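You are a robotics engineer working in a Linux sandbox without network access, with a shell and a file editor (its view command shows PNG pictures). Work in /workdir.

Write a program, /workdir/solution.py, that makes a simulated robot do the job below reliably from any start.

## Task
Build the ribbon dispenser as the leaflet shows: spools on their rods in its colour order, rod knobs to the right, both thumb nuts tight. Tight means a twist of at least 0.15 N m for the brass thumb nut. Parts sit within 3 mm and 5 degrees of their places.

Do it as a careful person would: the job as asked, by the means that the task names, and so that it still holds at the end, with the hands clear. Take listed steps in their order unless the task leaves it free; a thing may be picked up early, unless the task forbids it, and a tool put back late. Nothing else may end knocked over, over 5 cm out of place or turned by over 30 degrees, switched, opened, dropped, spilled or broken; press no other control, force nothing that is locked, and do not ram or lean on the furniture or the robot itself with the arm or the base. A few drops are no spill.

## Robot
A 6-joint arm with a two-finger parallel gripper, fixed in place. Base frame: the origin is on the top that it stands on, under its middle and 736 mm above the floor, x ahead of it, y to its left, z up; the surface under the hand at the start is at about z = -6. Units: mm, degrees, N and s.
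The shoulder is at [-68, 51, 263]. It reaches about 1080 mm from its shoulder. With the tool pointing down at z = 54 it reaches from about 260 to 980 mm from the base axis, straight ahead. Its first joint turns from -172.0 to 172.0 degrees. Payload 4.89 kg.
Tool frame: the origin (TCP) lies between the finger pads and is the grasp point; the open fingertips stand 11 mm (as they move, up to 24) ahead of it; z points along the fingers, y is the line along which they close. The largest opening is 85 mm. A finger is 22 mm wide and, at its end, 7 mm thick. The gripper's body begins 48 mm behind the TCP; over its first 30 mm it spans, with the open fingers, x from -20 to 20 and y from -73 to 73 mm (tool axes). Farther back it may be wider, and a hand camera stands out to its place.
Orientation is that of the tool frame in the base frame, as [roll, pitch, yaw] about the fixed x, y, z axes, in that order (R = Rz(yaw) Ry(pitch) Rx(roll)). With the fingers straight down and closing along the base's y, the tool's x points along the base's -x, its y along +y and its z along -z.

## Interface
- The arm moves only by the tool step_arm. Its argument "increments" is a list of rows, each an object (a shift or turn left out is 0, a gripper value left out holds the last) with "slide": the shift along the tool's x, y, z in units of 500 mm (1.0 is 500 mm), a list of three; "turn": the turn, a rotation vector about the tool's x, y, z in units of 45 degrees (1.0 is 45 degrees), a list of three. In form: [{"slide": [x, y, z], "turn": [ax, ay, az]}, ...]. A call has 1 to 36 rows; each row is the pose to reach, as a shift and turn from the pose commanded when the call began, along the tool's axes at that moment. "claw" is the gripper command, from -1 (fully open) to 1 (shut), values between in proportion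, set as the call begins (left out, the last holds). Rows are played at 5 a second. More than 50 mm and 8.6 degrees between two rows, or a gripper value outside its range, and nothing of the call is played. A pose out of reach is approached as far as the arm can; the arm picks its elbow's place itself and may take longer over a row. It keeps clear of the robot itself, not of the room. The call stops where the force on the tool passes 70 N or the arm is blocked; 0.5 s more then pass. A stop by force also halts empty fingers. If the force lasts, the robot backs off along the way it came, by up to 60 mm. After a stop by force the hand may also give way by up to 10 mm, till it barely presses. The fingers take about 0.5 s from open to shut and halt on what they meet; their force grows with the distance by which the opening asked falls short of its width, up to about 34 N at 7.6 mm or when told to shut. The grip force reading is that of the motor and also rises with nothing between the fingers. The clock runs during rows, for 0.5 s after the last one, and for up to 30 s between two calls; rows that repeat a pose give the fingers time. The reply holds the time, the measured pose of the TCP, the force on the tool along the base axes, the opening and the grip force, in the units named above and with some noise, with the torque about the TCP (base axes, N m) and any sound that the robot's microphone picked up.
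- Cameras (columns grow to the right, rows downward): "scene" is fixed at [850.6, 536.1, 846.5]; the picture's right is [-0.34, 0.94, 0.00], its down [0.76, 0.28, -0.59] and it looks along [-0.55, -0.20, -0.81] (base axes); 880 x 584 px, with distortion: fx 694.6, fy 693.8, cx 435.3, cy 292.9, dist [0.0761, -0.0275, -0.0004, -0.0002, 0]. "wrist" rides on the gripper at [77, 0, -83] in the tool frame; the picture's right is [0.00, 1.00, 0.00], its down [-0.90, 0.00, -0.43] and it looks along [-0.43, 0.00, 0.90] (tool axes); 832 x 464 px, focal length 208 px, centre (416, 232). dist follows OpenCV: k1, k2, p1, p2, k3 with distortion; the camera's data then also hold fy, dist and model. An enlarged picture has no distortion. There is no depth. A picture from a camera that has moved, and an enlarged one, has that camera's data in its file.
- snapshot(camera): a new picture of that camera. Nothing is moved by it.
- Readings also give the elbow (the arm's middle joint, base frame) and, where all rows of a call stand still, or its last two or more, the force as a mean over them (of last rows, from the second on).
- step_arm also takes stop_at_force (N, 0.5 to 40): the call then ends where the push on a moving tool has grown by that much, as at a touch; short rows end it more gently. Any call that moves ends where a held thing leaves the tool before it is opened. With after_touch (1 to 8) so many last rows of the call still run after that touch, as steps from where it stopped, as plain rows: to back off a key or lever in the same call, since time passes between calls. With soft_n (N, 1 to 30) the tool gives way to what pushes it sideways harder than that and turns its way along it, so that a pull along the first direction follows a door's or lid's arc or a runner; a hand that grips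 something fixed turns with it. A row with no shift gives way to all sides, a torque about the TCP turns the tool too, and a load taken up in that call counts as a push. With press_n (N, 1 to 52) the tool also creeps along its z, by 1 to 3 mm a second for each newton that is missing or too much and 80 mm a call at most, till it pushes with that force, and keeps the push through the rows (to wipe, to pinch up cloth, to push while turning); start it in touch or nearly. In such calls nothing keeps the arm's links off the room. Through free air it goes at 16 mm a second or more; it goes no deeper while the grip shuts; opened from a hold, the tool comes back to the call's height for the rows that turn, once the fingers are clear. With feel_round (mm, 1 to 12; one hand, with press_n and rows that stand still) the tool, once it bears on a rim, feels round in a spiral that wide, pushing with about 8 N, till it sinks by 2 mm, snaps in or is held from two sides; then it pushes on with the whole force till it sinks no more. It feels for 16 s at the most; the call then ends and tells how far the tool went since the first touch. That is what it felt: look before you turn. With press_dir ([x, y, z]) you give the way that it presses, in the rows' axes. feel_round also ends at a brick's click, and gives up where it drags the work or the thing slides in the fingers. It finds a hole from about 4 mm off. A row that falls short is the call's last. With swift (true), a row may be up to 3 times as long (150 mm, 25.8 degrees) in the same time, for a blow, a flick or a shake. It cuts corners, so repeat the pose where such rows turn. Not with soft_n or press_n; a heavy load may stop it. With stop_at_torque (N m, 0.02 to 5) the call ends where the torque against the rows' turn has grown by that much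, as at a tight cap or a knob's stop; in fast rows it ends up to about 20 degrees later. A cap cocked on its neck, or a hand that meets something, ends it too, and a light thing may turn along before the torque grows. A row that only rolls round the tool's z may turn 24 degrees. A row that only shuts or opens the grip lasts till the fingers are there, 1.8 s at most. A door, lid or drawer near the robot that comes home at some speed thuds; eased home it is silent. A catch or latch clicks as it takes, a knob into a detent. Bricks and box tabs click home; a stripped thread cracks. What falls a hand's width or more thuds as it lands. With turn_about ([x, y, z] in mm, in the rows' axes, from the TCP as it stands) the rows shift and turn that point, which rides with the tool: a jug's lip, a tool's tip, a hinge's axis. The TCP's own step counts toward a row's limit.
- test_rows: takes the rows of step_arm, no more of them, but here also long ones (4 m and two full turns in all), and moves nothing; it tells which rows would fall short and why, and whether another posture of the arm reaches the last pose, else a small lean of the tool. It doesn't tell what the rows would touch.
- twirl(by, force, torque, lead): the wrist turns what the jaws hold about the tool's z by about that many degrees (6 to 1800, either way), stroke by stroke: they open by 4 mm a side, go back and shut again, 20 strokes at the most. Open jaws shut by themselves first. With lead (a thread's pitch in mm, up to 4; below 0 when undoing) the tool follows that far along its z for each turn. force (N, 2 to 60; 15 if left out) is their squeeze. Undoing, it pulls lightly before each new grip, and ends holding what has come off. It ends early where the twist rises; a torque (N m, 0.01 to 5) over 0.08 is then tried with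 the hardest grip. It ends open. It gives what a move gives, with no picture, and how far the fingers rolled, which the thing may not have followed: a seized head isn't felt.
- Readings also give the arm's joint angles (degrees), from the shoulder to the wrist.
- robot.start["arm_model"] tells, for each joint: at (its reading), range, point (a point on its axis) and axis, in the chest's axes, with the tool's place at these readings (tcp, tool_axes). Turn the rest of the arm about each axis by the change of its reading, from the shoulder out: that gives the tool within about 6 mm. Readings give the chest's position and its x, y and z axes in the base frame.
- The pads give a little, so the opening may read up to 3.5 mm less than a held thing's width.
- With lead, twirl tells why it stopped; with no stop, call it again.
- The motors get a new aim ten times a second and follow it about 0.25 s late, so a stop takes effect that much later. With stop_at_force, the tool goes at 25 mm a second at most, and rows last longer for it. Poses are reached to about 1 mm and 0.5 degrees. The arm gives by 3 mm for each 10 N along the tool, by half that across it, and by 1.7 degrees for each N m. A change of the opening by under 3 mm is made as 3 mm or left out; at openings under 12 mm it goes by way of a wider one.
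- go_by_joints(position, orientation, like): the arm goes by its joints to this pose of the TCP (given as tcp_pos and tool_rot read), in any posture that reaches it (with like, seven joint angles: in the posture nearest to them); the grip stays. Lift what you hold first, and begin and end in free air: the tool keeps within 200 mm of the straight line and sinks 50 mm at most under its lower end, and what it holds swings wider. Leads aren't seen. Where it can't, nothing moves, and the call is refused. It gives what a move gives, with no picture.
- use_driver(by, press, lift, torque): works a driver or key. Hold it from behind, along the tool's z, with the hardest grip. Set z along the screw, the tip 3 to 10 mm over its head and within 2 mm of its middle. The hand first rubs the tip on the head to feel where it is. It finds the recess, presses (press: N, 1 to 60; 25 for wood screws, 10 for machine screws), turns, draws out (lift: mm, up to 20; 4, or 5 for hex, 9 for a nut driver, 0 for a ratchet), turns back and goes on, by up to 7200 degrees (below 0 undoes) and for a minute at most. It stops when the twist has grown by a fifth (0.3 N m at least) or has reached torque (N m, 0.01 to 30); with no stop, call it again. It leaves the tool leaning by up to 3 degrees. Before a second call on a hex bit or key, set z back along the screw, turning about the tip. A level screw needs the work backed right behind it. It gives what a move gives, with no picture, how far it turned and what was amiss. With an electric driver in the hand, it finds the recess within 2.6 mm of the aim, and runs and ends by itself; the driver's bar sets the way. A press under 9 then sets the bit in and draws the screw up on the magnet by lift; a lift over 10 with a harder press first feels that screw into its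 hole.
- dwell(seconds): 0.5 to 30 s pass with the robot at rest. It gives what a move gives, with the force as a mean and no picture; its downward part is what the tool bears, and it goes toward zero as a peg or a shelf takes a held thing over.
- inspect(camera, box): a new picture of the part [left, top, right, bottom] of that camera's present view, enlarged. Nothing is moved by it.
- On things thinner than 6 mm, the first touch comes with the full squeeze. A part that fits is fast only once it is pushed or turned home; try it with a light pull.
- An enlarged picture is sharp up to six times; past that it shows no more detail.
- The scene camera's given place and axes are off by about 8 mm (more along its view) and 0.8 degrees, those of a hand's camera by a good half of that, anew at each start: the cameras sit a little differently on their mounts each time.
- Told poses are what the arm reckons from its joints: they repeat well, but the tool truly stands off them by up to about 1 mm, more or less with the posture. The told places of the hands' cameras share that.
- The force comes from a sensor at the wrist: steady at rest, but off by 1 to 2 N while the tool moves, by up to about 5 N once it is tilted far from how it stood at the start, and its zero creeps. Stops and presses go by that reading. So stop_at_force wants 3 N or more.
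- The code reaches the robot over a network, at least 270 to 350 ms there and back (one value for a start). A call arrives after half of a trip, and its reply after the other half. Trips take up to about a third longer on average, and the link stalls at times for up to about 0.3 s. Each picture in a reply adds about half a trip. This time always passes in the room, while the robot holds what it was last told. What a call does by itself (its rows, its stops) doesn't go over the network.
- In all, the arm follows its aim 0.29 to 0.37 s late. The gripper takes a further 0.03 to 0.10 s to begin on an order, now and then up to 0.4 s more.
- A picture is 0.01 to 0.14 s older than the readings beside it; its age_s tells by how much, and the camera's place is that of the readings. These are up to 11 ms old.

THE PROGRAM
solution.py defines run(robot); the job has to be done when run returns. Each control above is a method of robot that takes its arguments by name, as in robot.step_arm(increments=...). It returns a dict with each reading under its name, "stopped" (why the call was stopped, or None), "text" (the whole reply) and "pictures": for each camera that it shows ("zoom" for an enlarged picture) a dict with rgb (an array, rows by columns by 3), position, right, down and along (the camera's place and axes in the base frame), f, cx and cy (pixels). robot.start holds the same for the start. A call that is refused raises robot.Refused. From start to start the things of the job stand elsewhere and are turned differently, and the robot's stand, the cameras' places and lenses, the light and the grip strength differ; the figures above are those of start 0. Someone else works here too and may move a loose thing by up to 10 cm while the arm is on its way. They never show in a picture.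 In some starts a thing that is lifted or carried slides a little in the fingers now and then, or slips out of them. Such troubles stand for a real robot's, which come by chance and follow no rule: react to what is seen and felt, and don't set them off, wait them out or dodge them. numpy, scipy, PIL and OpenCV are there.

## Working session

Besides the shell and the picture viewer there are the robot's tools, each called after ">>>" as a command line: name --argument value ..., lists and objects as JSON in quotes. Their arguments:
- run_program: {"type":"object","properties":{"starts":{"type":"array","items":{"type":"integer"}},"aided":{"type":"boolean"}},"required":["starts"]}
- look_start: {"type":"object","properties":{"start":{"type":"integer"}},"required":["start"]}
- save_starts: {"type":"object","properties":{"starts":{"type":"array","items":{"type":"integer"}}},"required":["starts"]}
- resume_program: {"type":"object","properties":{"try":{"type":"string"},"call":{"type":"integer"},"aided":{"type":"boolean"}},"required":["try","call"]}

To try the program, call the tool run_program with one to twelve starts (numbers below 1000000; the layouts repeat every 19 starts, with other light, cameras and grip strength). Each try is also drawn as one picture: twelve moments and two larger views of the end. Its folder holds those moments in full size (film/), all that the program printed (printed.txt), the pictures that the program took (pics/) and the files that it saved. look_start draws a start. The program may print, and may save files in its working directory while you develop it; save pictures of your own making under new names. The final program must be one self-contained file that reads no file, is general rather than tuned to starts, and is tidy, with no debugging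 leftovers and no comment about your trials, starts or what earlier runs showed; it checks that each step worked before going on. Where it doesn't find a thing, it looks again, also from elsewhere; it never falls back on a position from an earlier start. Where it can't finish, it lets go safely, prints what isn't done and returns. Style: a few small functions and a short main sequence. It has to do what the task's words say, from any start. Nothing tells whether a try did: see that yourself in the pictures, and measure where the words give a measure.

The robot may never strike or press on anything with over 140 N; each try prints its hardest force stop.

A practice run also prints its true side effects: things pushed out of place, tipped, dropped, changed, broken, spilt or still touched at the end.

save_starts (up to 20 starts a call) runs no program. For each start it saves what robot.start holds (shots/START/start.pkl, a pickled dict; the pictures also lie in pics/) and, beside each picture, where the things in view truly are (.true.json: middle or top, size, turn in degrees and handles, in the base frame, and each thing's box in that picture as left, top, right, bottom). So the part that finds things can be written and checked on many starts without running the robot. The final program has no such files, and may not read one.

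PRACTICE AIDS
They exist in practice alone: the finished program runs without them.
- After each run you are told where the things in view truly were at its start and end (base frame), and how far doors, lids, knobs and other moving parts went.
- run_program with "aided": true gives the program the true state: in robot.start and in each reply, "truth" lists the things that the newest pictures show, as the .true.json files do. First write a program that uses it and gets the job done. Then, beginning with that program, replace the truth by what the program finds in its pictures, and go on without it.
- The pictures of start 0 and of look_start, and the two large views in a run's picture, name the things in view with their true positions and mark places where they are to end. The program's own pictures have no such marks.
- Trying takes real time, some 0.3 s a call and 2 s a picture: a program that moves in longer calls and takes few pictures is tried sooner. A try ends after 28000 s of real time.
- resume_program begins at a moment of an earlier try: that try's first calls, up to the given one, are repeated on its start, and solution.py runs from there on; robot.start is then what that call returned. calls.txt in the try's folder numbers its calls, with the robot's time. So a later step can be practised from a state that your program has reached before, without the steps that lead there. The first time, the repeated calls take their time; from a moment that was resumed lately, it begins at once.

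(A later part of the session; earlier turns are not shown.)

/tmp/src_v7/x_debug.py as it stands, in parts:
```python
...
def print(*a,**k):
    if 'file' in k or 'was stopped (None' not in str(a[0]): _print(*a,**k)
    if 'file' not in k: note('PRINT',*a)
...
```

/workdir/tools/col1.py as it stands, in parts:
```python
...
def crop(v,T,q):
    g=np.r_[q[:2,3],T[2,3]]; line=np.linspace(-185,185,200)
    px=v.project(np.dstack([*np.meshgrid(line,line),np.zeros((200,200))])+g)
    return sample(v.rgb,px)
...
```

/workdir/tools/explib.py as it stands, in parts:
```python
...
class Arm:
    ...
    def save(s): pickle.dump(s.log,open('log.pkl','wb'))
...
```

View /workdir/runs/073_start8009/film.png

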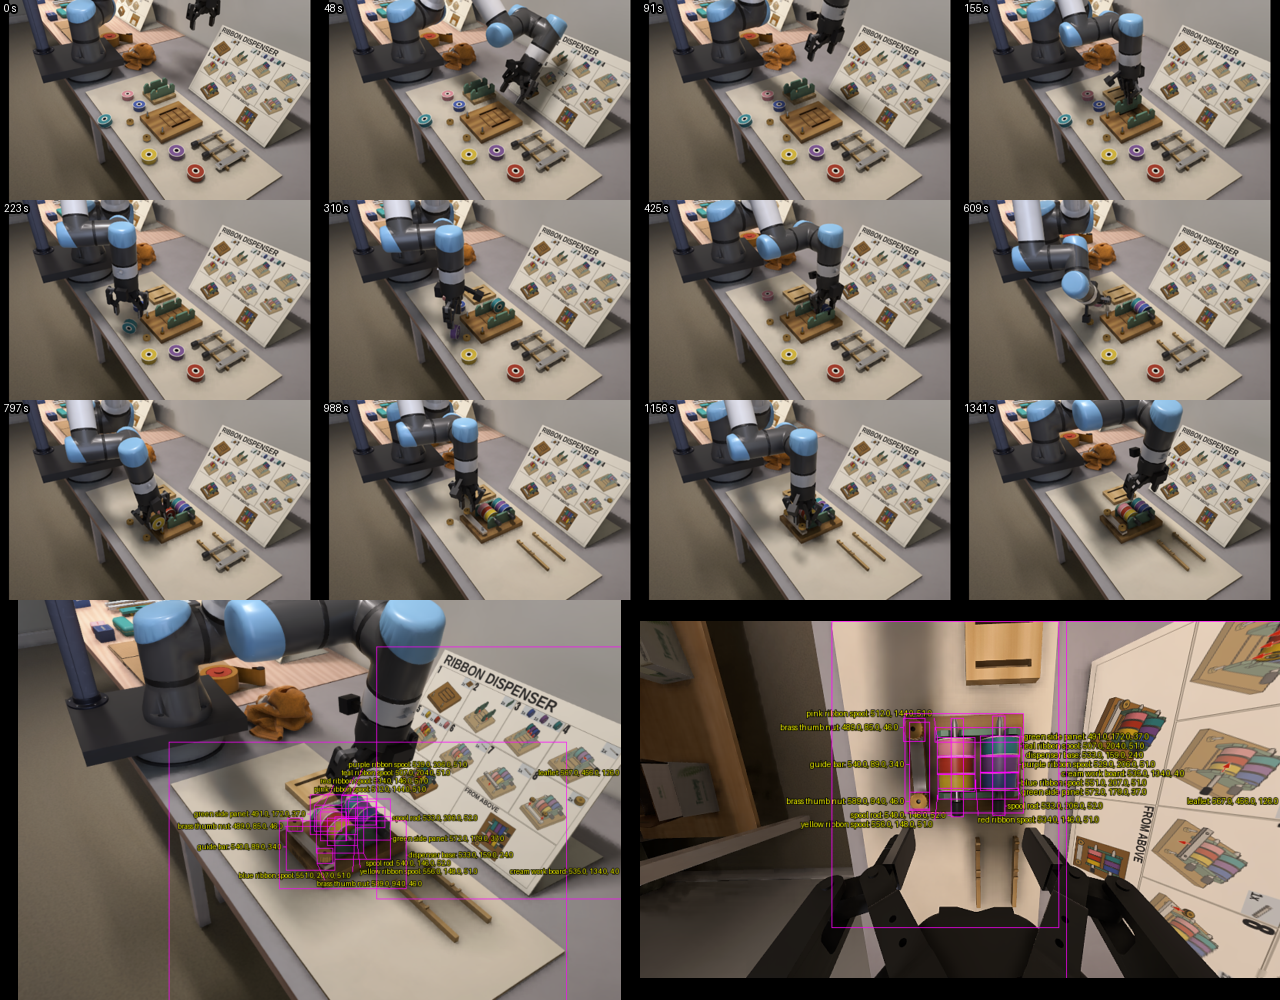

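>>> run_program --starts '[8012,8013,8014,8015,8016,8017]'

```text
start 8012: the program ran to its end; ended at 1268 s after 609 calls; force stops 0; side effects: none; picture: runs/074_start8012/film.png
truly, at the start (base frame, mm): green side panel middle [358.0, -146.0, 37.0], turned -47.0 degrees; green side panel middle [395.0, -186.0, 37.0], turned -47.0 degrees; spool rod middle [585.0, -404.0, 23.0], turned 133.0 degrees; spool rod middle [622.0, -445.0, 23.0], turned 133.0 degrees; pink ribbon spool middle [249.0, -205.0, 17.0], turned -47.0 degrees; red ribbon spool middle [540.0, -530.0, 17.0], turned 38.0 degrees; yellow ribbon spool middle [424.0, -541.0, 17.0], turned -47.0 degrees; teal ribbon spool middle [256.0, -341.0, 17.0], turned 140.0 degrees; purple ribbon spool middle [490.0, -487.0, 17.0], turned -47.0 degrees; blue ribbon spool middle [314.0, -268.0, 17.0], turned -47.0 degrees; guide bar middle [663.0, -483.0, 22.0], turned 43.0 degrees; brass thumb nut middle [353.0, -440.0, 13.0], turned 9.0 degrees; brass thumb nut middle [388.0, -477.0, 13.0], turned -7.0 degrees; dispenser base middle [449.0, -333.0, 31.0], turned -47.0 degrees; cream work board middle [431.0, -350.0, 11.0], turned -47.0 degrees
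truly, at the end (base frame, mm): green side panel middle [434.0, -292.0, 43.0], turned -47.0 degrees; green side panel middle [489.0, -351.0, 43.0], turned -48.0 degrees; spool rod middle [487.0, -305.0, 59.0], turned -138.0 degrees; spool rod middle [443.0, -346.0, 59.0], turned -137.0 degrees; pink ribbon spool middle [425.0, -326.0, 57.0], turned -137.0 degrees; red ribbon spool middle [440.0, -342.0, 57.0], turned 43.0 degrees; yellow ribbon spool middle [455.0, -358.0, 57.0], turned 43.0 degrees; teal ribbon spool middle [469.0, -285.0, 57.0], turned 42.0 degrees; purple ribbon spool middle [484.0, -301.0, 57.0], turned 42.0 degrees; blue ribbon spool middle [499.0, -318.0, 57.0], turned 42.0 degrees; guide bar middle [398.0, -381.0, 40.0], turned 132.0 degrees; brass thumb nut middle [364.0, -344.0, 52.0], turned -12.0 degrees; brass thumb nut middle [432.0, -417.0, 52.0], turned -12.0 degrees; dispenser base middle [449.0, -333.0, 31.0], turned -47.0 degrees; cream work board middle [431.0, -350.0, 11.0], turned -47.0 degrees; leaflet middle [695.0, -209.0, 132.0], turned -46.0 degrees
The dispenser is built.

start 8013: the program ran to its end; ended at 1419 s after 686 calls; force stops 0; side effects: none; picture: runs/074_start8013/film.png
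truly, at the start (base frame, mm): green side panel middle [141.0, 357.0, 31.0], turned 41.0 degrees; green side panel middle [183.0, 393.0, 31.0], turned 41.0 degrees; spool rod middle [408.0, 576.0, 16.0], turned -139.0 degrees; spool rod middle [449.0, 611.0, 16.0], turned -139.0 degrees; pink ribbon spool middle [197.0, 247.0, 10.0], turned 41.0 degrees; red ribbon spool middle [559.0, 540.0, 10.0], turned 41.0 degrees; yellow ribbon spool middle [518.0, 406.0, 10.0], turned 75.0 degrees; teal ribbon spool middle [327.0, 169.0, 9.0], turned -18.0 degrees; purple ribbon spool middle [487.0, 477.0, 10.0], turned 41.0 degrees; blue ribbon spool middle [273.0, 334.0, 10.0], turned 132.0 degrees; guide bar middle [489.0, 651.0, 16.0], turned 131.0 degrees; brass thumb nut middle [345.0, 298.0, 7.0], turned -141.0 degrees; brass thumb nut middle [456.0, 352.0, 7.0], turned 41.0 degrees; cream work board middle [348.0, 424.0, 4.0], turned 41.0 degrees; dispenser base middle [332.0, 443.0, 24.0], turned 41.0 degrees
truly, at the end (base frame, mm): green side panel middle [289.0, 429.0, 37.0], turned 41.0 degrees; green side panel middle [351.0, 482.0, 37.0], turned 40.0 degrees; spool rod middle [304.0, 481.0, 52.0], turned -50.0 degrees; spool rod middle [344.0, 435.0, 52.0], turned -50.0 degrees; pink ribbon spool middle [323.0, 418.0, 51.0], turned -50.0 degrees; red ribbon spool middle [340.0, 433.0, 51.0], turned 130.0 degrees; yellow ribbon spool middle [357.0, 447.0, 51.0], turned -50.0 degrees; teal ribbon spool middle [283.0, 463.0, 51.0], turned -50.0 degrees; purple ribbon spool middle [301.0, 478.0, 51.0], turned -49.0 degrees; blue ribbon spool middle [318.0, 493.0, 51.0], turned 130.0 degrees; guide bar middle [378.0, 390.0, 34.0], turned -139.0 degrees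; brass thumb nut middle [415.0, 422.0, 46.0], turned -157.0 degrees; brass thumb nut middle [339.0, 357.0, 46.0], turned -30.0 degrees; dispenser base middle [332.0, 442.0, 24.0], turned 41.0 degrees; cream work board middle [348.0, 424.0, 4.0], turned 41.0 degrees; leaflet middle [149.0, 648.0, 126.0], turned 37.0 degrees
red spool: a move was stopped (stopped in row 15: the held thing left the tool; the commanded pose is now the measured one).
The dispenser is built.

start 8014: the program ran to its end; ended at 1292 s after 614 calls; force stops 0; side effects: none; picture: runs/074_start8014/film.png
truly, at the start (base frame, mm): green side panel middle [337.0, 195.0, 34.0], turned 5.0 degrees; green side panel middle [392.0, 199.0, 34.0], turned 5.0 degrees; spool rod middle [681.0, 214.0, 20.0], turned -175.0 degrees; spool rod middle [736.0, 218.0, 20.0], turned -175.0 degrees; pink ribbon spool middle [317.0, 73.0, 14.0], turned 5.0 degrees; red ribbon spool middle [770.0, 74.0, 14.0], turned -176.0 degrees; yellow ribbon spool middle [689.0, 3.0, 14.0], turned 5.0 degrees; teal ribbon spool middle [438.0, -62.0, 12.0], turned 171.0 degrees; purple ribbon spool middle [687.0, 88.0, 14.0], turned 5.0 degrees; blue ribbon spool middle [398.0, 73.0, 14.0], turned -81.0 degrees; guide bar middle [791.0, 227.0, 19.0], turned 95.0 degrees; brass thumb nut middle [505.0, 15.0, 10.0], turned -133.0 degrees; brass thumb nut middle [624.0, -12.0, 10.0], turned 91.0 degrees; dispenser base middle [541.0, 151.0, 28.0], turned 5.0 degrees; cream work board middle [543.0, 126.0, 8.0], turned 5.0 degrees
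truly, at the end (base frame, mm): green side panel middle [499.0, 165.0, 40.0], turned 4.0 degrees; green side panel middle [580.0, 170.0, 40.0], turned 4.0 degrees; spool rod middle [542.0, 199.0, 56.0], turned -86.0 degrees; spool rod middle [547.0, 138.0, 56.0], turned -86.0 degrees; pink ribbon spool middle [520.0, 137.0, 54.0], turned -86.0 degrees; red ribbon spool middle [542.0, 138.0, 54.0], turned -86.0 degrees; yellow ribbon spool middle [563.0, 139.0, 54.0], turned -86.0 degrees; teal ribbon spool middle [515.0, 197.0, 54.0], turned 94.0 degrees; purple ribbon spool middle [538.0, 199.0, 54.0], turned 94.0 degrees; blue ribbon spool middle [560.0, 200.0, 54.0], turned -86.0 degrees; guide bar middle [545.0, 81.0, 37.0], turned -176.0 degrees; brass thumb nut middle [496.0, 77.0, 49.0], turned -137.0 degrees; brass thumb nut middle [596.0, 85.0, 49.0], turned 81.0 degrees; dispenser base middle [541.0, 151.0, 28.0], turned 4.0 degrees; cream work board middle [543.0, 126.0, 8.0], turned 5.0 degrees; leaflet middle [619.0, 435.0, 129.0], turned -1.0 degrees
blue spool: the part is not where it was.
The dispenser is built.

start 8015: the program ran to its end; ended at 1262 s after 594 calls; force stops 0; side effects: none; picture: runs/074_start8015/film.png
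truly, at the start (base frame, mm): green side panel middle [352.0, 179.0, 29.0], turned -1.0 degrees; green side panel middle [407.0, 178.0, 29.0], turned -1.0 degrees; spool rod middle [696.0, 163.0, 14.0], turned 179.0 degrees; spool rod middle [751.0, 162.0, 14.0], turned 179.0 degrees; pink ribbon spool middle [319.0, 60.0, 8.0], turned -1.0 degrees; red ribbon spool middle [784.0, 35.0, 8.0], turned -1.0 degrees; yellow ribbon spool middle [644.0, -61.0, 8.0], turned 25.0 degrees; teal ribbon spool middle [415.0, -84.0, 7.0], turned 92.0 degrees; purple ribbon spool middle [689.0, 37.0, 8.0], turned -1.0 degrees; blue ribbon spool middle [416.0, 26.0, 8.0], turned -157.0 degrees; guide bar middle [807.0, 165.0, 14.0], turned 89.0 degrees; brass thumb nut middle [535.0, -32.0, 5.0], turned 159.0 degrees; brass thumb nut middle [583.0, -35.0, 5.0], turned -1.0 degrees; dispenser base middle [551.0, 115.0, 22.0], turned -1.0 degrees; cream work board middle [550.0, 90.0, 2.0], turned -1.0 degrees
truly, at the end (base frame, mm): green side panel middle [510.0, 134.0, 35.0], turned -1.0 degrees; green side panel middle [591.0, 132.0, 35.0], turned -2.0 degrees; spool rod middle [555.0, 163.0, 50.0], turned -92.0 degrees; spool rod middle [555.0, 103.0, 50.0], turned -92.0 degrees; pink ribbon spool middle [528.0, 104.0, 49.0], turned -92.0 degrees; red ribbon spool middle [550.0, 103.0, 49.0], turned 88.0 degrees; yellow ribbon spool middle [572.0, 102.0, 49.0], turned -92.0 degrees; teal ribbon spool middle [529.0, 164.0, 49.0], turned 88.0 degrees; purple ribbon spool middle [552.0, 163.0, 49.0], turned 88.0 degrees; blue ribbon spool middle [574.0, 162.0, 49.0], turned 89.0 degrees; guide bar middle [549.0, 46.0, 32.0], turned 178.0 degrees; brass thumb nut middle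 [499.0, 47.0, 44.0], turned 153.0 degrees; brass thumb nut middle [599.0, 45.0, 44.0], turned -21.0 degrees; dispenser base middle [551.0, 116.0, 22.0], turned -1.0 degrees; cream work board middle [550.0, 91.0, 2.0], turned -1.0 degrees; leaflet middle [572.0, 403.0, 124.0], turned 1.0 degrees
The dispenser is built.

start 8016: the program ran to its end; ended at 1394 s after 650 calls; force stops 0; side effects: none; picture: runs/074_start8016/film.png
truly, at the start (base frame, mm): green side panel middle [318.0, 121.0, 37.0], turned -5.0 degrees; green side panel middle [373.0, 116.0, 37.0], turned -5.0 degrees; spool rod middle [660.0, 80.0, 22.0], turned 175.0 degrees; spool rod middle [715.0, 75.0, 22.0], turned 175.0 degrees; pink ribbon spool middle [277.0, 4.0, 16.0], turned -5.0 degrees; red ribbon spool middle [739.0, -54.0, 16.0], turned -5.0 degrees; yellow ribbon spool middle [617.0, -122.0, 16.0], turned -122.0 degrees; teal ribbon spool middle [281.0, -138.0, 15.0], turned -92.0 degrees; purple ribbon spool middle [644.0, -45.0, 16.0], turned -5.0 degrees; blue ribbon spool middle [366.0, -73.0, 16.0], turned 66.0 degrees; guide bar middle [771.0, 74.0, 22.0], turned 85.0 degrees; brass thumb nut middle [448.0, -96.0, 13.0], turned 44.0 degrees; brass thumb nut middle [548.0, -135.0, 13.0], turned 98.0 degrees; cream work board middle [509.0, 18.0, 10.0], turned -5.0 degrees; dispenser base middle [512.0, 43.0, 30.0], turned -5.0 degrees
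truly, at the end (base frame, mm): green side panel middle [473.0, 64.0, 43.0], turned -5.0 degrees; green side panel middle [553.0, 56.0, 43.0], turned -6.0 degrees; spool rod middle [520.0, 90.0, 58.0], turned -96.0 degrees; spool rod middle [515.0, 30.0, 58.0], turned -96.0 degrees; pink ribbon spool middle [488.0, 32.0, 56.0], turned -96.0 degrees; red ribbon spool middle [510.0, 30.0, 56.0], turned 84.0 degrees; yellow ribbon spool middle [532.0, 28.0, 56.0], turned 84.0 degrees; teal ribbon spool middle [494.0, 93.0, 56.0], turned 84.0 degrees; purple ribbon spool middle [516.0, 90.0, 56.0], turned -96.0 degrees; blue ribbon spool middle [538.0, 88.0, 56.0], turned -96.0 degrees; guide bar middle [505.0, -26.0, 40.0], turned 174.0 degrees; brass thumb nut middle [455.0, -22.0, 52.0], turned 43.0 degrees; brass thumb nut middle [554.0, -32.0, 52.0], turned 68.0 degrees; dispenser base middle [511.0, 43.0, 30.0], turned -6.0 degrees; cream work board middle [509.0, 18.0, 10.0], turned -5.0 degrees; leaflet middle [536.0, 338.0, 132.0], turned 5.0 degrees
left nut: the part is not in the fingers.
The dispenser is built.

start 8017: the program ran to its end; ended at 1207 s after 611 calls; force stops 0; side effects: none; picture: runs/074_start8017/film.png
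truly, at the start (base frame, mm): green side panel middle [134.0, 352.0, 35.0], turned 40.0 degrees; green side panel middle [176.0, 388.0, 35.0], turned 40.0 degrees; spool rod middle [402.0, 568.0, 20.0], turned -140.0 degrees; spool rod middle [444.0, 604.0, 20.0], turned -140.0 degrees; pink ribbon spool middle [189.0, 242.0, 14.0], turned 40.0 degrees; red ribbon spool middle [552.0, 507.0, 14.0], turned 166.0 degrees; yellow ribbon spool middle [532.0, 402.0, 14.0], turned 40.0 degrees; teal ribbon spool middle [324.0, 223.0, 14.0], turned 35.0 degrees; purple ribbon spool middle [481.0, 470.0, 14.0], turned 40.0 degrees; blue ribbon spool middle [262.0, 290.0, 14.0], turned 177.0 degrees; guide bar middle [484.0, 643.0, 20.0], turned 130.0 degrees; brass thumb nut middle [387.0, 260.0, 11.0], turned 52.0 degrees; brass thumb nut middle [475.0, 356.0, 11.0], turned -73.0 degrees; dispenser base middle [325.0, 436.0, 28.0], turned 40.0 degrees; leaflet middle [150.0, 653.0, 130.0], turned 44.0 degrees; cream work board middle [342.0, 417.0, 8.0], turned 40.0 degrees
truly, at the end (base frame, mm): green side panel middle [284.0, 423.0, 41.0], turned 40.0 degrees; green side panel middle [346.0, 475.0, 41.0], turned 40.0 degrees; spool rod middle [299.0, 475.0, 56.0], turned -50.0 degrees; spool rod middle [338.0, 429.0, 56.0], turned -50.0 degrees; pink ribbon spool middle [318.0, 412.0, 54.0], turned 130.0 degrees; red ribbon spool middle [335.0, 426.0, 54.0], turned 130.0 degrees; yellow ribbon spool middle [351.0, 440.0, 54.0], turned 130.0 degrees; teal ribbon spool middle [279.0, 458.0, 54.0], turned -50.0 degrees; purple ribbon spool middle [296.0, 473.0, 54.0], turned 130.0 degrees; blue ribbon spool middle [313.0, 487.0, 54.0], turned -50.0 degrees;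 guide bar middle [372.0, 383.0, 37.0], turned -140.0 degrees; brass thumb nut middle [409.0, 415.0, 49.0], turned 44.0 degrees; brass thumb nut middle [333.0, 351.0, 49.0], turned -87.0 degrees; dispenser base middle [326.0, 436.0, 28.0], turned 40.0 degrees; cream work board middle [342.0, 417.0, 8.0], turned 40.0 degrees; leaflet middle [150.0, 653.0, 130.0], turned 44.0 degrees
The dispenser is built.
```

```bash
cd /workdir && cat tools/sheet2.py; ls runs/073_start8008/pics | grep png | head -200 | tr '\n' ' '; cat runs/073_start8008/printed.txt
```

```text
import sys,glob,os
from PIL import Image,ImageDraw
d=sys.argv[1];a,b=int(sys.argv[2]),int(sys.argv[3])
calls=[int(l.split()[0]) for l in open(d+'/calls.txt') if 'inspect' in l]
pics=sorted(glob.glob(d+'/pics/*zoom.png'),key=lambda p:int(os.path.basename(p).split('_')[0]))
sel=[(c,p) for c,p in zip(calls,pics) if a<=c<=b]
W,H=400,330;n=4
S=Image.new('RGB',(W*n,H*((len(sel)+n-1)//n)))
for i,(c,p) in enumerate(sel):
    im=Image.open(p).convert('RGB');im.thumbnail((W,H));ImageDraw.Draw(im).text((3,3),str(c),fill=(255,0,0));S.paste(im,(i%n*W,i//n*H))
S.save(sys.argv[4]);print(len(calls),len(pics),[c for c,_ in sel])
000_scene.png 000_wrist.png 004_zoom.png 008_zoom.png 013_zoom.png 016_zoom.png 018_zoom.png 021_zoom.png 023_zoom.png 027_zoom.png 029_zoom.png 034_zoom.png 038_zoom.png 042_zoom.png 046_zoom.png 050_zoom.png 056_zoom.png 060_zoom.png 061_zoom.png 067_zoom.png 071_zoom.png 075_zoom.png 080_zoom.png 083_zoom.png 084_zoom.png 090_zoom.png 094_zoom.png 099_zoom.png 104_zoom.png 109_zoom.png 118_zoom.png 123_zoom.png 127_zoom.png 128_zoom.png 137_zoom.png 140_zoom.png 145_zoom.png 150_zoom.png 153_zoom.png 162_zoom.png 167_zoom.png 170_zoom.png 171_zoom.png 180_zoom.png 181_zoom.png 184_zoom.png 189_zoom.png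 193_zoom.png 197_zoom.png 204_zoom.png 209_zoom.png 212_zoom.png 213_zoom.png 224_zoom.png 225_zoom.png 226_zoom.png 229_zoom.png 233_zoom.png 237_zoom.png 240_zoom.png 241_zoom.png 259_zoom.png 261_zoom.png 262_zoom.png 263_zoom.png 264_zoom.png 267_zoom.png 272_zoom.png 276_zoom.png 279_zoom.png 286_zoom.png 289_zoom.png 293_zoom.png 296_zoom.png 297_zoom.png 307_zoom.png 311_zoom.png 315_zoom.png 322_zoom.png 325_zoom.png 328_zoom.png 331_zoom.png 336_zoom.png 340_zoom.png 343_zoom.png 352_zoom.png 354_zoom.png 358_zoom.png 361_zoom.png 362_zoom.png 374_zoom.png 375_zoom.png 378_zoom.png 382_zoom.png 389_zoom.png 393_zoom.png 401_zoom.png 403_zoom.png 407_zoom.png 410_zoom.png 411_zoom.png 419_zoom.png 420_zoom.png 421_zoom.png 425_zoom.png 428_zoom.png 432_zoom.png 436_zoom.png 437_zoom.png 453_zoom.png 455_zoom.png 456_zoom.png 457_zoom.png 458_zoom.png 462_zoom.png 466_zoom.png 470_zoom.png 473_zoom.png 476_zoom.png 477_zoom.png 482_zoom.png 485_zoom.png 489_zoom.png 493_zoom.png 496_zoom.png 497_zoom.png 557_zoom.png 561_zoom.png 564_zoom.png 570_zoom.png 573_zoom.png 574_zoom.png 651_zoom.png 653_zoom.png 654_zoom.png 655_zoom.png 656_zoom.png 665_zoom.png 666_zoom.png 667_zoom.png 668_zoom.png 670_zoom.png 671_zoom.png 672_zoom.png 673_zoom.png 675_zoom.png 676_zoom.png 677_zoom.png 678_zoom.png 679_zoom.png 680_zoom.png 681_zoom.png 682_zoom.png 683_zoom.png 684_zoom.png 685_zoom.png 686_zoom.png 687_zoom.png 688_zoom.png red spool: the part is not where it was.
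The dispenser is built.
```

```bash
cd /workdir && cat > /tmp/e74.txt <<'EOF'
8012: green side panel middle [434.0, -292.0, 43.0], turned -47.0 degrees; green side panel middle [489.0, -351.0, 43.0], turned -48.0 degrees; spool rod middle [487.0, -305.0, 59.0], turned -138.0 degrees; spool rod middle [443.0, -346.0, 59.0], turned -137.0 degrees; pink ribbon spool middle [425.0, -326.0, 57.0], turned -137.0 degrees; red ribbon spool middle [440.0, -342.0, 57.0], turned 43.0 degrees; yellow ribbon spool middle [455.0, -358.0, 57.0], turned 43.0 degrees; teal ribbon spool middle [469.0, -285.0, 57.0], turned 42.0 degrees; purple ribbon spool middle [484.0, -301.0, 57.0], turned 42.0 degrees; blue ribbon spool middle [499.0, -318.0, 57.0], turned 42.0 degrees; guide bar middle [398.0, -381.0, 40.0], turned 132.0 degrees; brass thumb nut middle [364.0, -344.0, 52.0], turned -12.0 degrees; brass thumb nut middle [432.0, -417.0, 52.0], turned -12.0 degrees; dispenser base middle [449.0, -333.0, 31.0], turned -47.0 degrees
8013: green side panel middle [289.0, 429.0, 37.0], turned 41.0 degrees; green side panel middle [351.0, 482.0, 37.0], turned 40.0 degrees; spool rod middle [304.0, 481.0, 52.0], turned -50.0 degrees; spool rod middle [344.0, 435.0, 52.0], turned -50.0 degrees; pink ribbon spool middle [323.0, 418.0, 51.0], turned -50.0 degrees; red ribbon spool middle [340.0, 433.0, 51.0], turned 130.0 degrees; yellow ribbon spool middle [357.0, 447.0, 51.0], turned -50.0 degrees; teal ribbon spool middle [283.0, 463.0, 51.0], turned -50.0 degrees; purple ribbon spool middle [301.0, 478.0, 51.0], turned -49.0 degrees; blue ribbon spool middle [318.0, 493.0, 51.0], turned 130.0 degrees; guide bar middle [378.0, 390.0, 34.0], turned -139.0 degrees; brass thumb nut middle [415.0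, 422.0, 46.0], turned -157.0 degrees; brass thumb nut middle [339.0, 357.0, 46.0], turned -30.0 degrees; dispenser base middle [332.0, 442.0, 24.0], turned 41.0 degrees
8014: green side panel middle [499.0, 165.0, 40.0], turned 4.0 degrees; green side panel middle [580.0, 170.0, 40.0], turned 4.0 degrees; spool rod middle [542.0, 199.0, 56.0], turned -86.0 degrees; spool rod middle [547.0, 138.0, 56.0], turned -86.0 degrees; pink ribbon spool middle [520.0, 137.0, 54.0], turned -86.0 degrees; red ribbon spool middle [542.0, 138.0, 54.0], turned -86.0 degrees; yellow ribbon spool middle [563.0, 139.0, 54.0], turned -86.0 degrees; teal ribbon spool middle [515.0, 197.0, 54.0], turned 94.0 degrees; purple ribbon spool middle [538.0, 199.0, 54.0], turned 94.0 degrees; blue ribbon spool middle [560.0, 200.0, 54.0], turned -86.0 degrees; guide bar middle [545.0, 81.0, 37.0], turned -176.0 degrees; brass thumb nut middle [496.0, 77.0, 49.0], turned -137.0 degrees; brass thumb nut middle [596.0, 85.0, 49.0], turned 81.0 degrees; dispenser base middle [541.0, 151.0, 28.0], turned 4.0 degrees
8015: green side panel middle [510.0, 134.0, 35.0], turned -1.0 degrees; green side panel middle [591.0, 132.0, 35.0], turned -2.0 degrees; spool rod middle [555.0, 163.0, 50.0], turned -92.0 degrees; spool rod middle [555.0, 103.0, 50.0], turned -92.0 degrees; pink ribbon spool middle [528.0, 104.0, 49.0], turned -92.0 degrees; red ribbon spool middle [550.0, 103.0, 49.0], turned 88.0 degrees; yellow ribbon spool middle [572.0, 102.0, 49.0], turned -92.0 degrees; teal ribbon spool middle [529.0, 164.0, 49.0], turned 88.0 degrees; purple ribbon spool middle [552.0, 163.0, 49.0], turned 88.0 degrees; blue ribbon spool middle [574.0, 162.0, 49.0], turned 89.0 degrees; guide bar middle [549.0,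 46.0, 32.0], turned 178.0 degrees; brass thumb nut middle [499.0, 47.0, 44.0], turned 153.0 degrees; brass thumb nut middle [599.0, 45.0, 44.0], turned -21.0 degrees; dispenser base middle [551.0, 116.0, 22.0], turned -1.0 degrees
8016: green side panel middle [473.0, 64.0, 43.0], turned -5.0 degrees; green side panel middle [553.0, 56.0, 43.0], turned -6.0 degrees; spool rod middle [520.0, 90.0, 58.0], turned -96.0 degrees; spool rod middle [515.0, 30.0, 58.0], turned -96.0 degrees; pink ribbon spool middle [488.0, 32.0, 56.0], turned -96.0 degrees; red ribbon spool middle [510.0, 30.0, 56.0], turned 84.0 degrees; yellow ribbon spool middle [532.0, 28.0, 56.0], turned 84.0 degrees; teal ribbon spool middle [494.0, 93.0, 56.0], turned 84.0 degrees; purple ribbon spool middle [516.0, 90.0, 56.0], turned -96.0 degrees; blue ribbon spool middle [538.0, 88.0, 56.0], turned -96.0 degrees; guide bar middle [505.0, -26.0, 40.0], turned 174.0 degrees; brass thumb nut middle [455.0, -22.0, 52.0], turned 43.0 degrees; brass thumb nut middle [554.0, -32.0, 52.0], turned 68.0 degrees; dispenser base middle [511.0, 43.0, 30.0], turned -6.0 degrees
8017: green side panel middle [284.0, 423.0, 41.0], turned 40.0 degrees; green side panel middle [346.0, 475.0, 41.0], turned 40.0 degrees; spool rod middle [299.0, 475.0, 56.0], turned -50.0 degrees; spool rod middle [338.0, 429.0, 56.0], turned -50.0 degrees; pink ribbon spool middle [318.0, 412.0, 54.0], turned 130.0 degrees; red ribbon spool middle [335.0, 426.0, 54.0], turned 130.0 degrees; yellow ribbon spool middle [351.0, 440.0, 54.0], turned 130.0 degrees; teal ribbon spool middle [279.0, 458.0, 54.0], turned -50.0 degrees; purple ribbon spool middle [296.0, 473.0, 54.0], turned 130.0 degrees; blue ribbon spool middle [313.0, 487.0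, 54.0], turned -50.0 degrees; guide bar middle [372.0, 383.0, 37.0], turned -140.0 degrees; brass thumb nut middle [409.0, 415.0, 49.0], turned 44.0 degrees; brass thumb nut middle [333.0, 351.0, 49.0], turned -87.0 degrees; dispenser base middle [326.0, 436.0, 28.0], turned 40.0 degrees
EOF
python3 tools/chk.py /tmp/e74.txt
python3 tools/sheet2.py runs/073_start8008 295 330 /tmp/a.png
python3 tools/sheet2.py runs/073_start8009 245 275 /tmp/b.png
python3 tools/sheet2.py runs/074_start8014 165 200 /tmp/c.png
python3 tools/sheet2.py runs/074_start8013 295 385 /tmp/d.png
python3 tools/sheet2.py runs/074_start8016 425 500 /tmp/e.png
for f in a b c d e; do python3 -c "
from PIL import Image
im=Image.open('/tmp/$f.png'); im.thumbnail((1200,1500)); im.save('/tmp/$f.png'); print(im.size)"; done
```

```text
8012 13 parts; worst: [(np.float64(2.1), 'teal ribbon spool', [2.0, 0.4, -0.5]), (np.float64(2.1), 'pink ribbon spool', [2.0, 0.2, -0.5])] max angle 1.0
8013 13 parts; worst: [(np.float64(1.6), 'green side panel', [-0.5, 1.4, 0.5]), (np.float64(1.5), 'yellow ribbon spool', [-1.4, 0.4, 0.5])] max angle 1.0
8014 13 parts; worst: [(np.float64(2.5), 'yellow ribbon spool', [-2.4, -0.5, -0.5]), (np.float64(1.7), 'pink ribbon spool', [1.6, 0.5, -0.5])] max angle 0.0
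8015 13 parts; worst: [(np.float64(2.4), 'yellow ribbon spool', [-2.3, -0.6, 0.5]), (np.float64(1.8), 'spool rod', [-1.8, 0.1, 0.0])] max angle 1.0
8016 13 parts; worst: [(np.float64(1.9), 'pink ribbon spool', [1.8, -0.3, -0.5]), (np.float64(1.7), 'teal ribbon spool', [1.4, 0.9, -0.5])] max angle 1.0
8017 13 parts; worst: [(np.float64(2.0), 'pink ribbon spool', [1.9, -0.2, -0.5]), (np.float64(1.8), 'yellow ribbon spool', [-1.8, -0.0, -0.5])] max angle 0.0
157 157 [295, 298, 306, 308, 312, 315, 316, 327, 328]
160 160 [246, 249, 252, 256, 260, 264, 272]
152 152 [165, 168, 171, 174, 178, 182, 185, 193, 197, 200]
169 169 [298, 301, 305, 308, 312, 316, 319, 326, 328, 332, 335, 336, 345, 346, 349, 353, 357, 360, 368, 370, 374, 377, 378]
160 160 [426, 429, 437, 440, 443, 446, 450, 454, 457, 458]
(1200, 743)
(1200, 495)
(1200, 743)
(1200, 1485)
(1200, 743)
```

View /tmp/d.png

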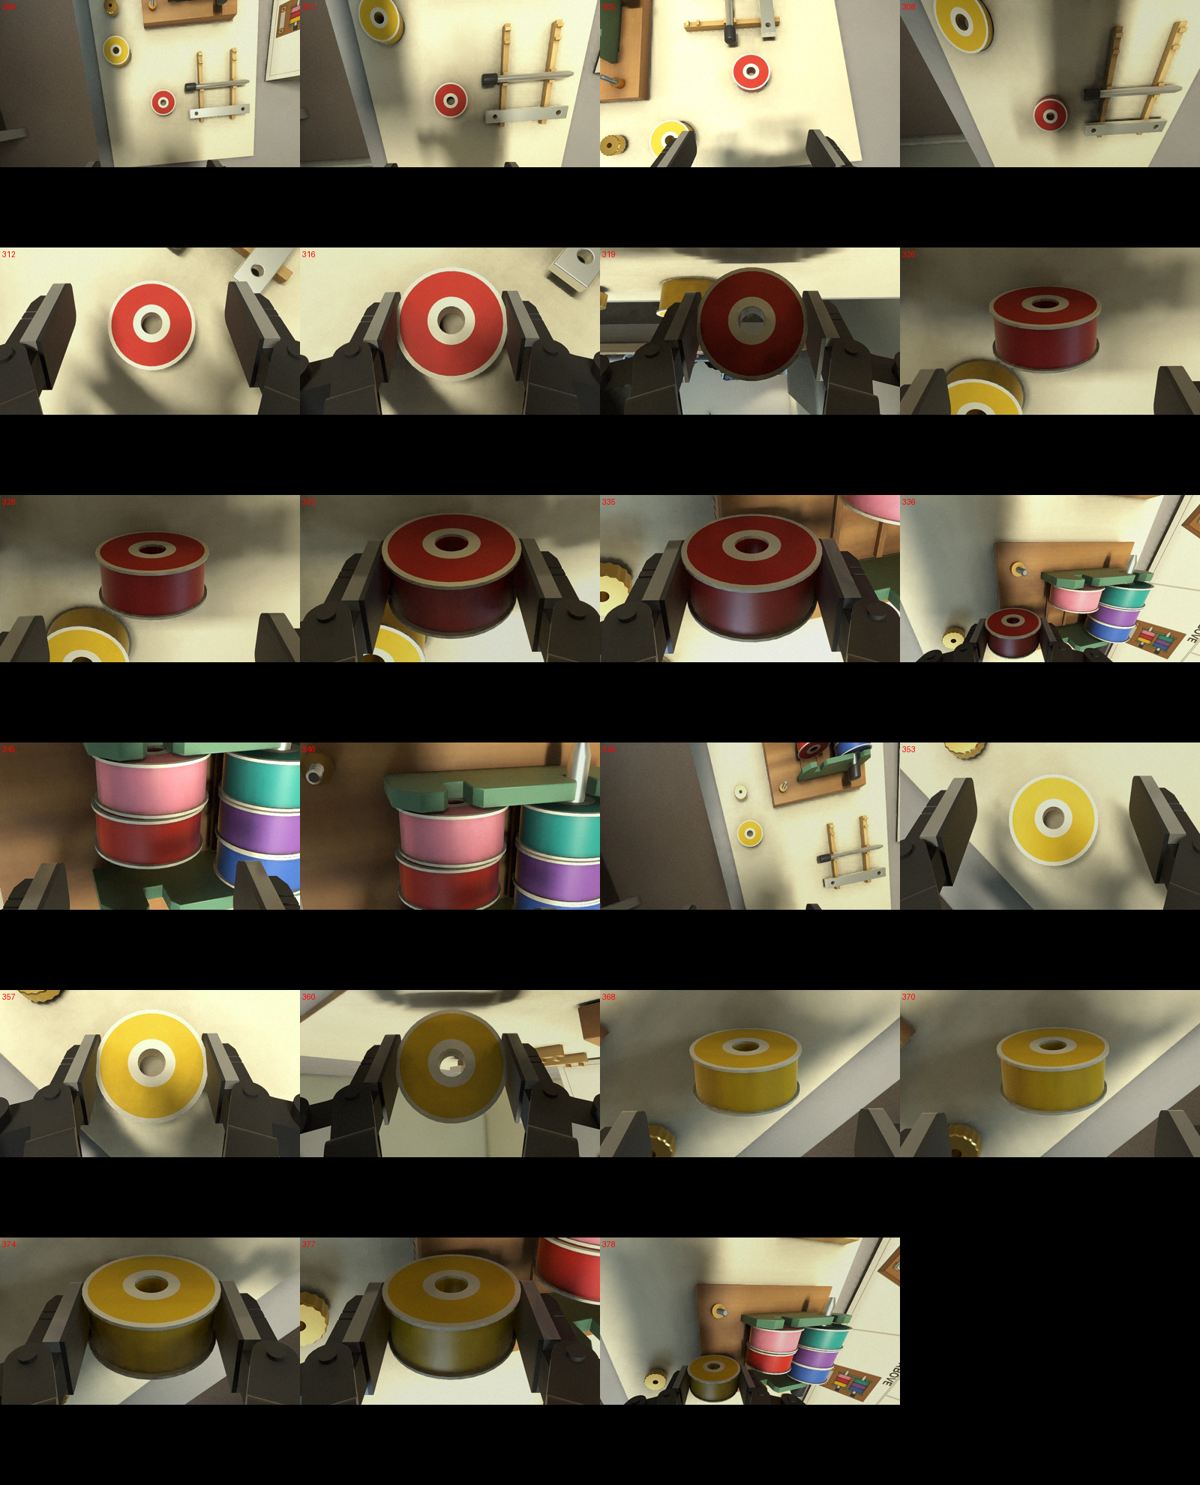

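View /tmp/e.png

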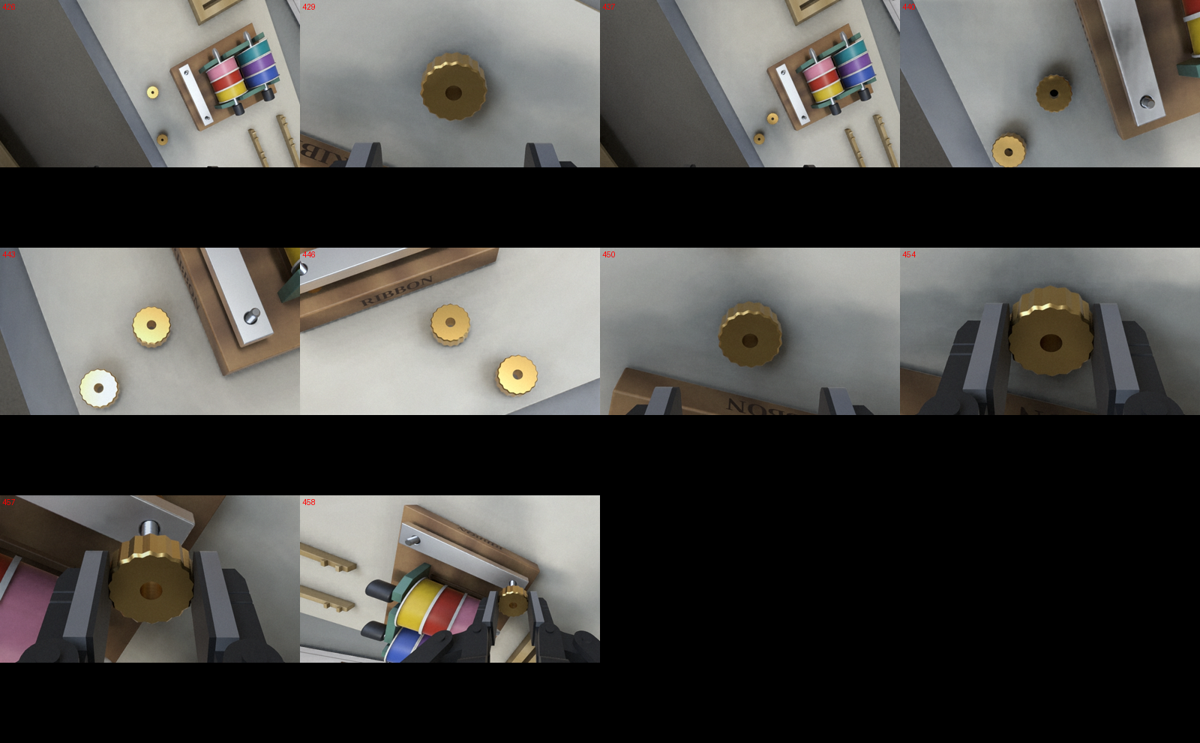

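View /tmp/c.png

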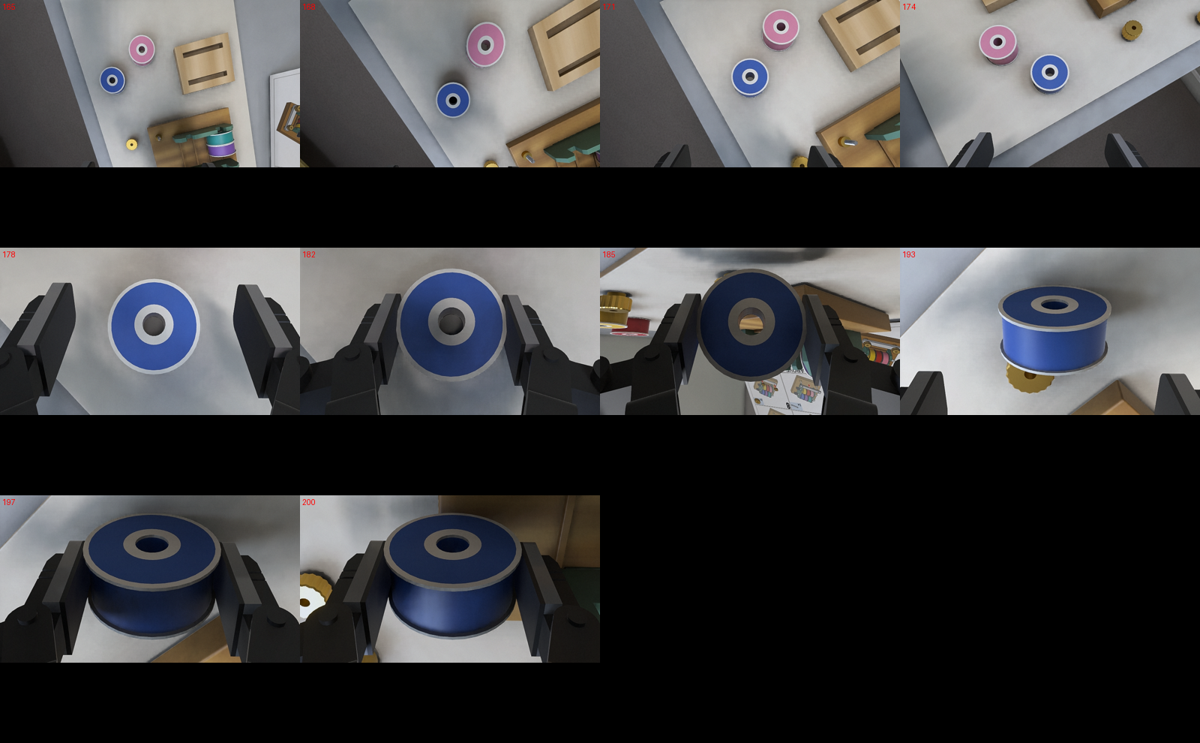

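```bash
cd /workdir && python3 tools/sheet2.py runs/073_start8008 274 284 /tmp/a.png
python3 tools/sheet2.py runs/073_start8009 234 245 /tmp/b.png
python3 tools/sheet2.py runs/074_start8014 156 166 /tmp/c.png
python3 tools/sheet2.py runs/074_start8013 280 299 /tmp/d.png
python3 -c "
from PIL import Image
ims=[Image.open(f'/tmp/{f}.png').crop((0,0,1600,230)) for f in 'abcd']
S=Image.new('RGB',(1600,920))
for i,im in enumerate(ims): S.paste(im,(0,230*i))
S.save('/tmp/x.png')
ims=[Image.open(f'/workdir/runs/{d}/film.png') for d in ['073_start8006','073_start8007','073_start8008','073_start8010','073_start8011','074_start8012','074_start8013','074_start8014','074_start8015','074_start8016','074_start8017']]
print(ims[0].size)
"
python3 - <<'EOF'
import glob,os
from PIL import Image,ImageDraw
ds=sorted(glob.glob('/workdir/runs/07[34]_start*'))
S=Image.new('RGB',(1600,3*300))
for i,d in enumerate(ds):
    pics=sorted(glob.glob(d+'/pics/*zoom.png'),key=lambda p:int(os.path.basename(p).split('_')[0]))
    im=Image.open(pics[-14]).convert('RGB'); w,h=im.size
    im=im.crop((w//2-h*2//3,0,w//2+h*2//3,h)); im.thumbnail((400,300)); ImageDraw.Draw(im).text((3,3),d[-4:],fill=(255,0,0)); S.paste(im,(i%4*400,i//4*300))
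S.save('/tmp/y.png')
EOF
```

```text
157 157 [278, 281, 284]
160 160 [234, 238, 243]
152 152 [156, 160, 165]
169 169 [283, 287, 291, 298]
(1280, 1000)
```

View /tmp/x.png

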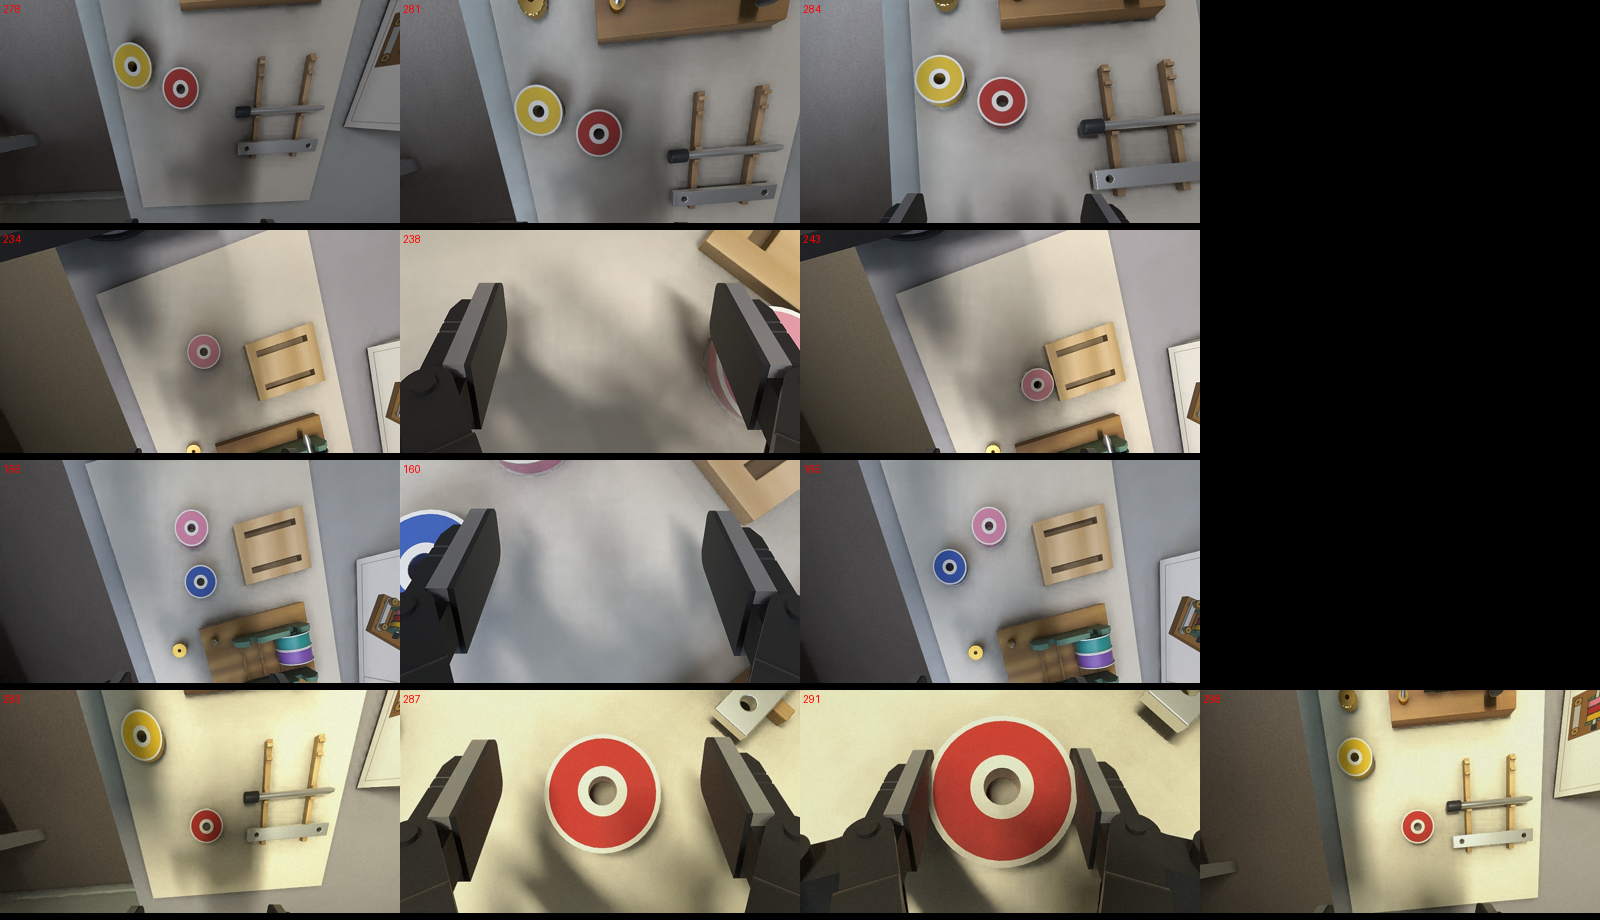

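View /tmp/y.png

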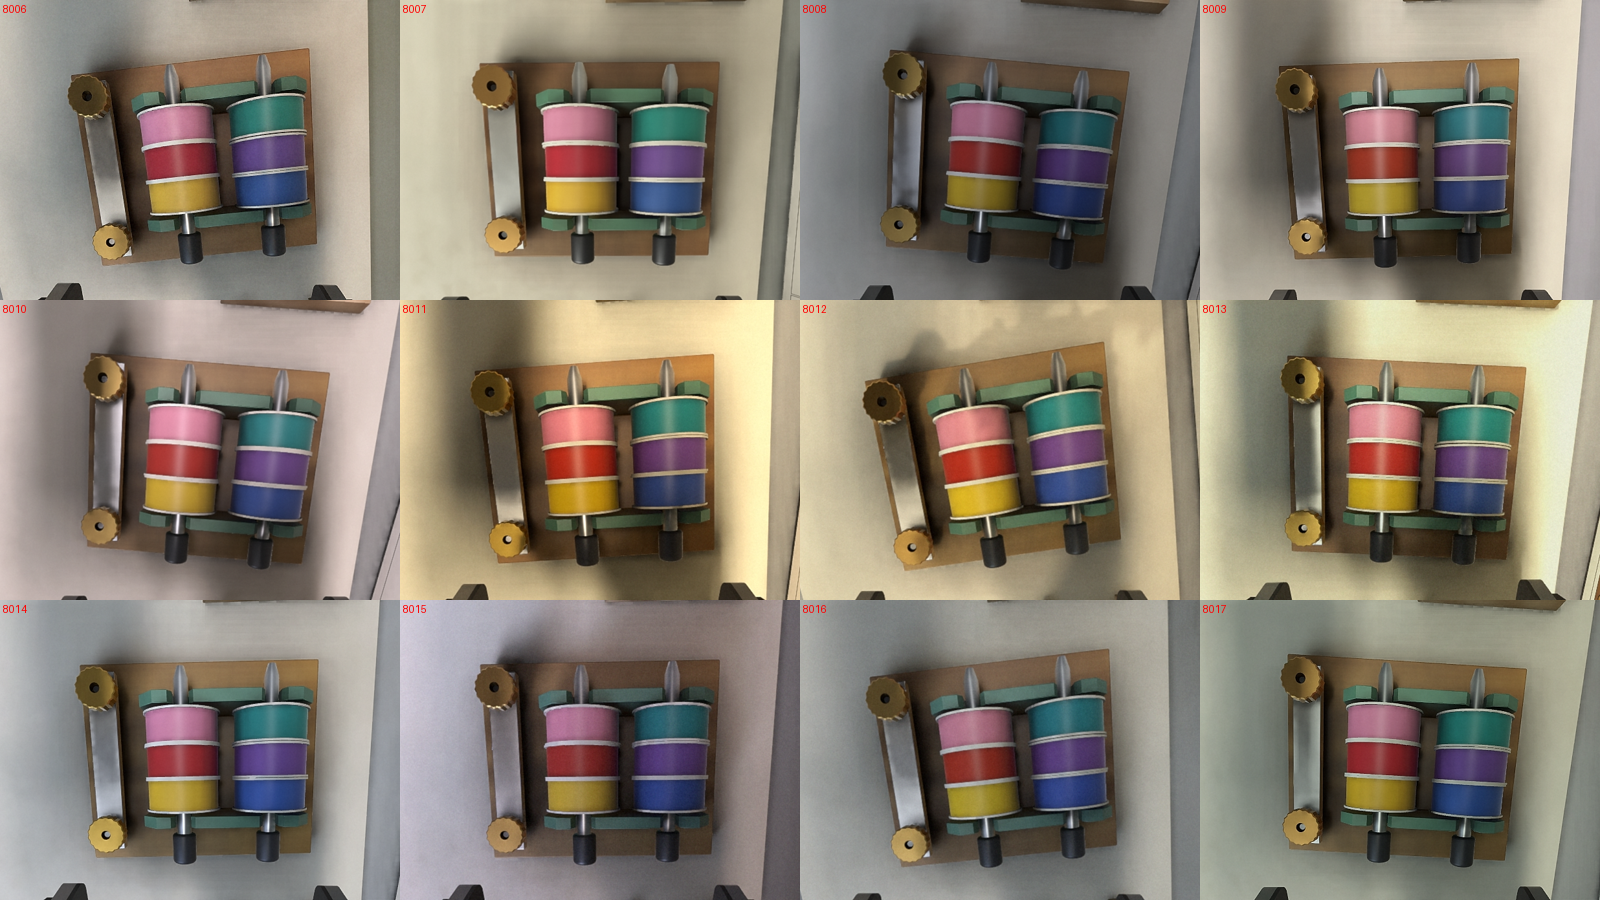

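```bash
cd /workdir && cmp solution.py runs/074_start8017/solution.py && cmp solution.py runs/073_start8006/solution.py && echo "same as tried"; grep -n "open(\|imwrite\|pickle\|truth\|print(" solution.py
```

```text
same as tried
1489:            print(f"{title}: {trouble}.")
1513:    print("Not done: " + ", ".join(left) if left else "The dispenser is built.")
```

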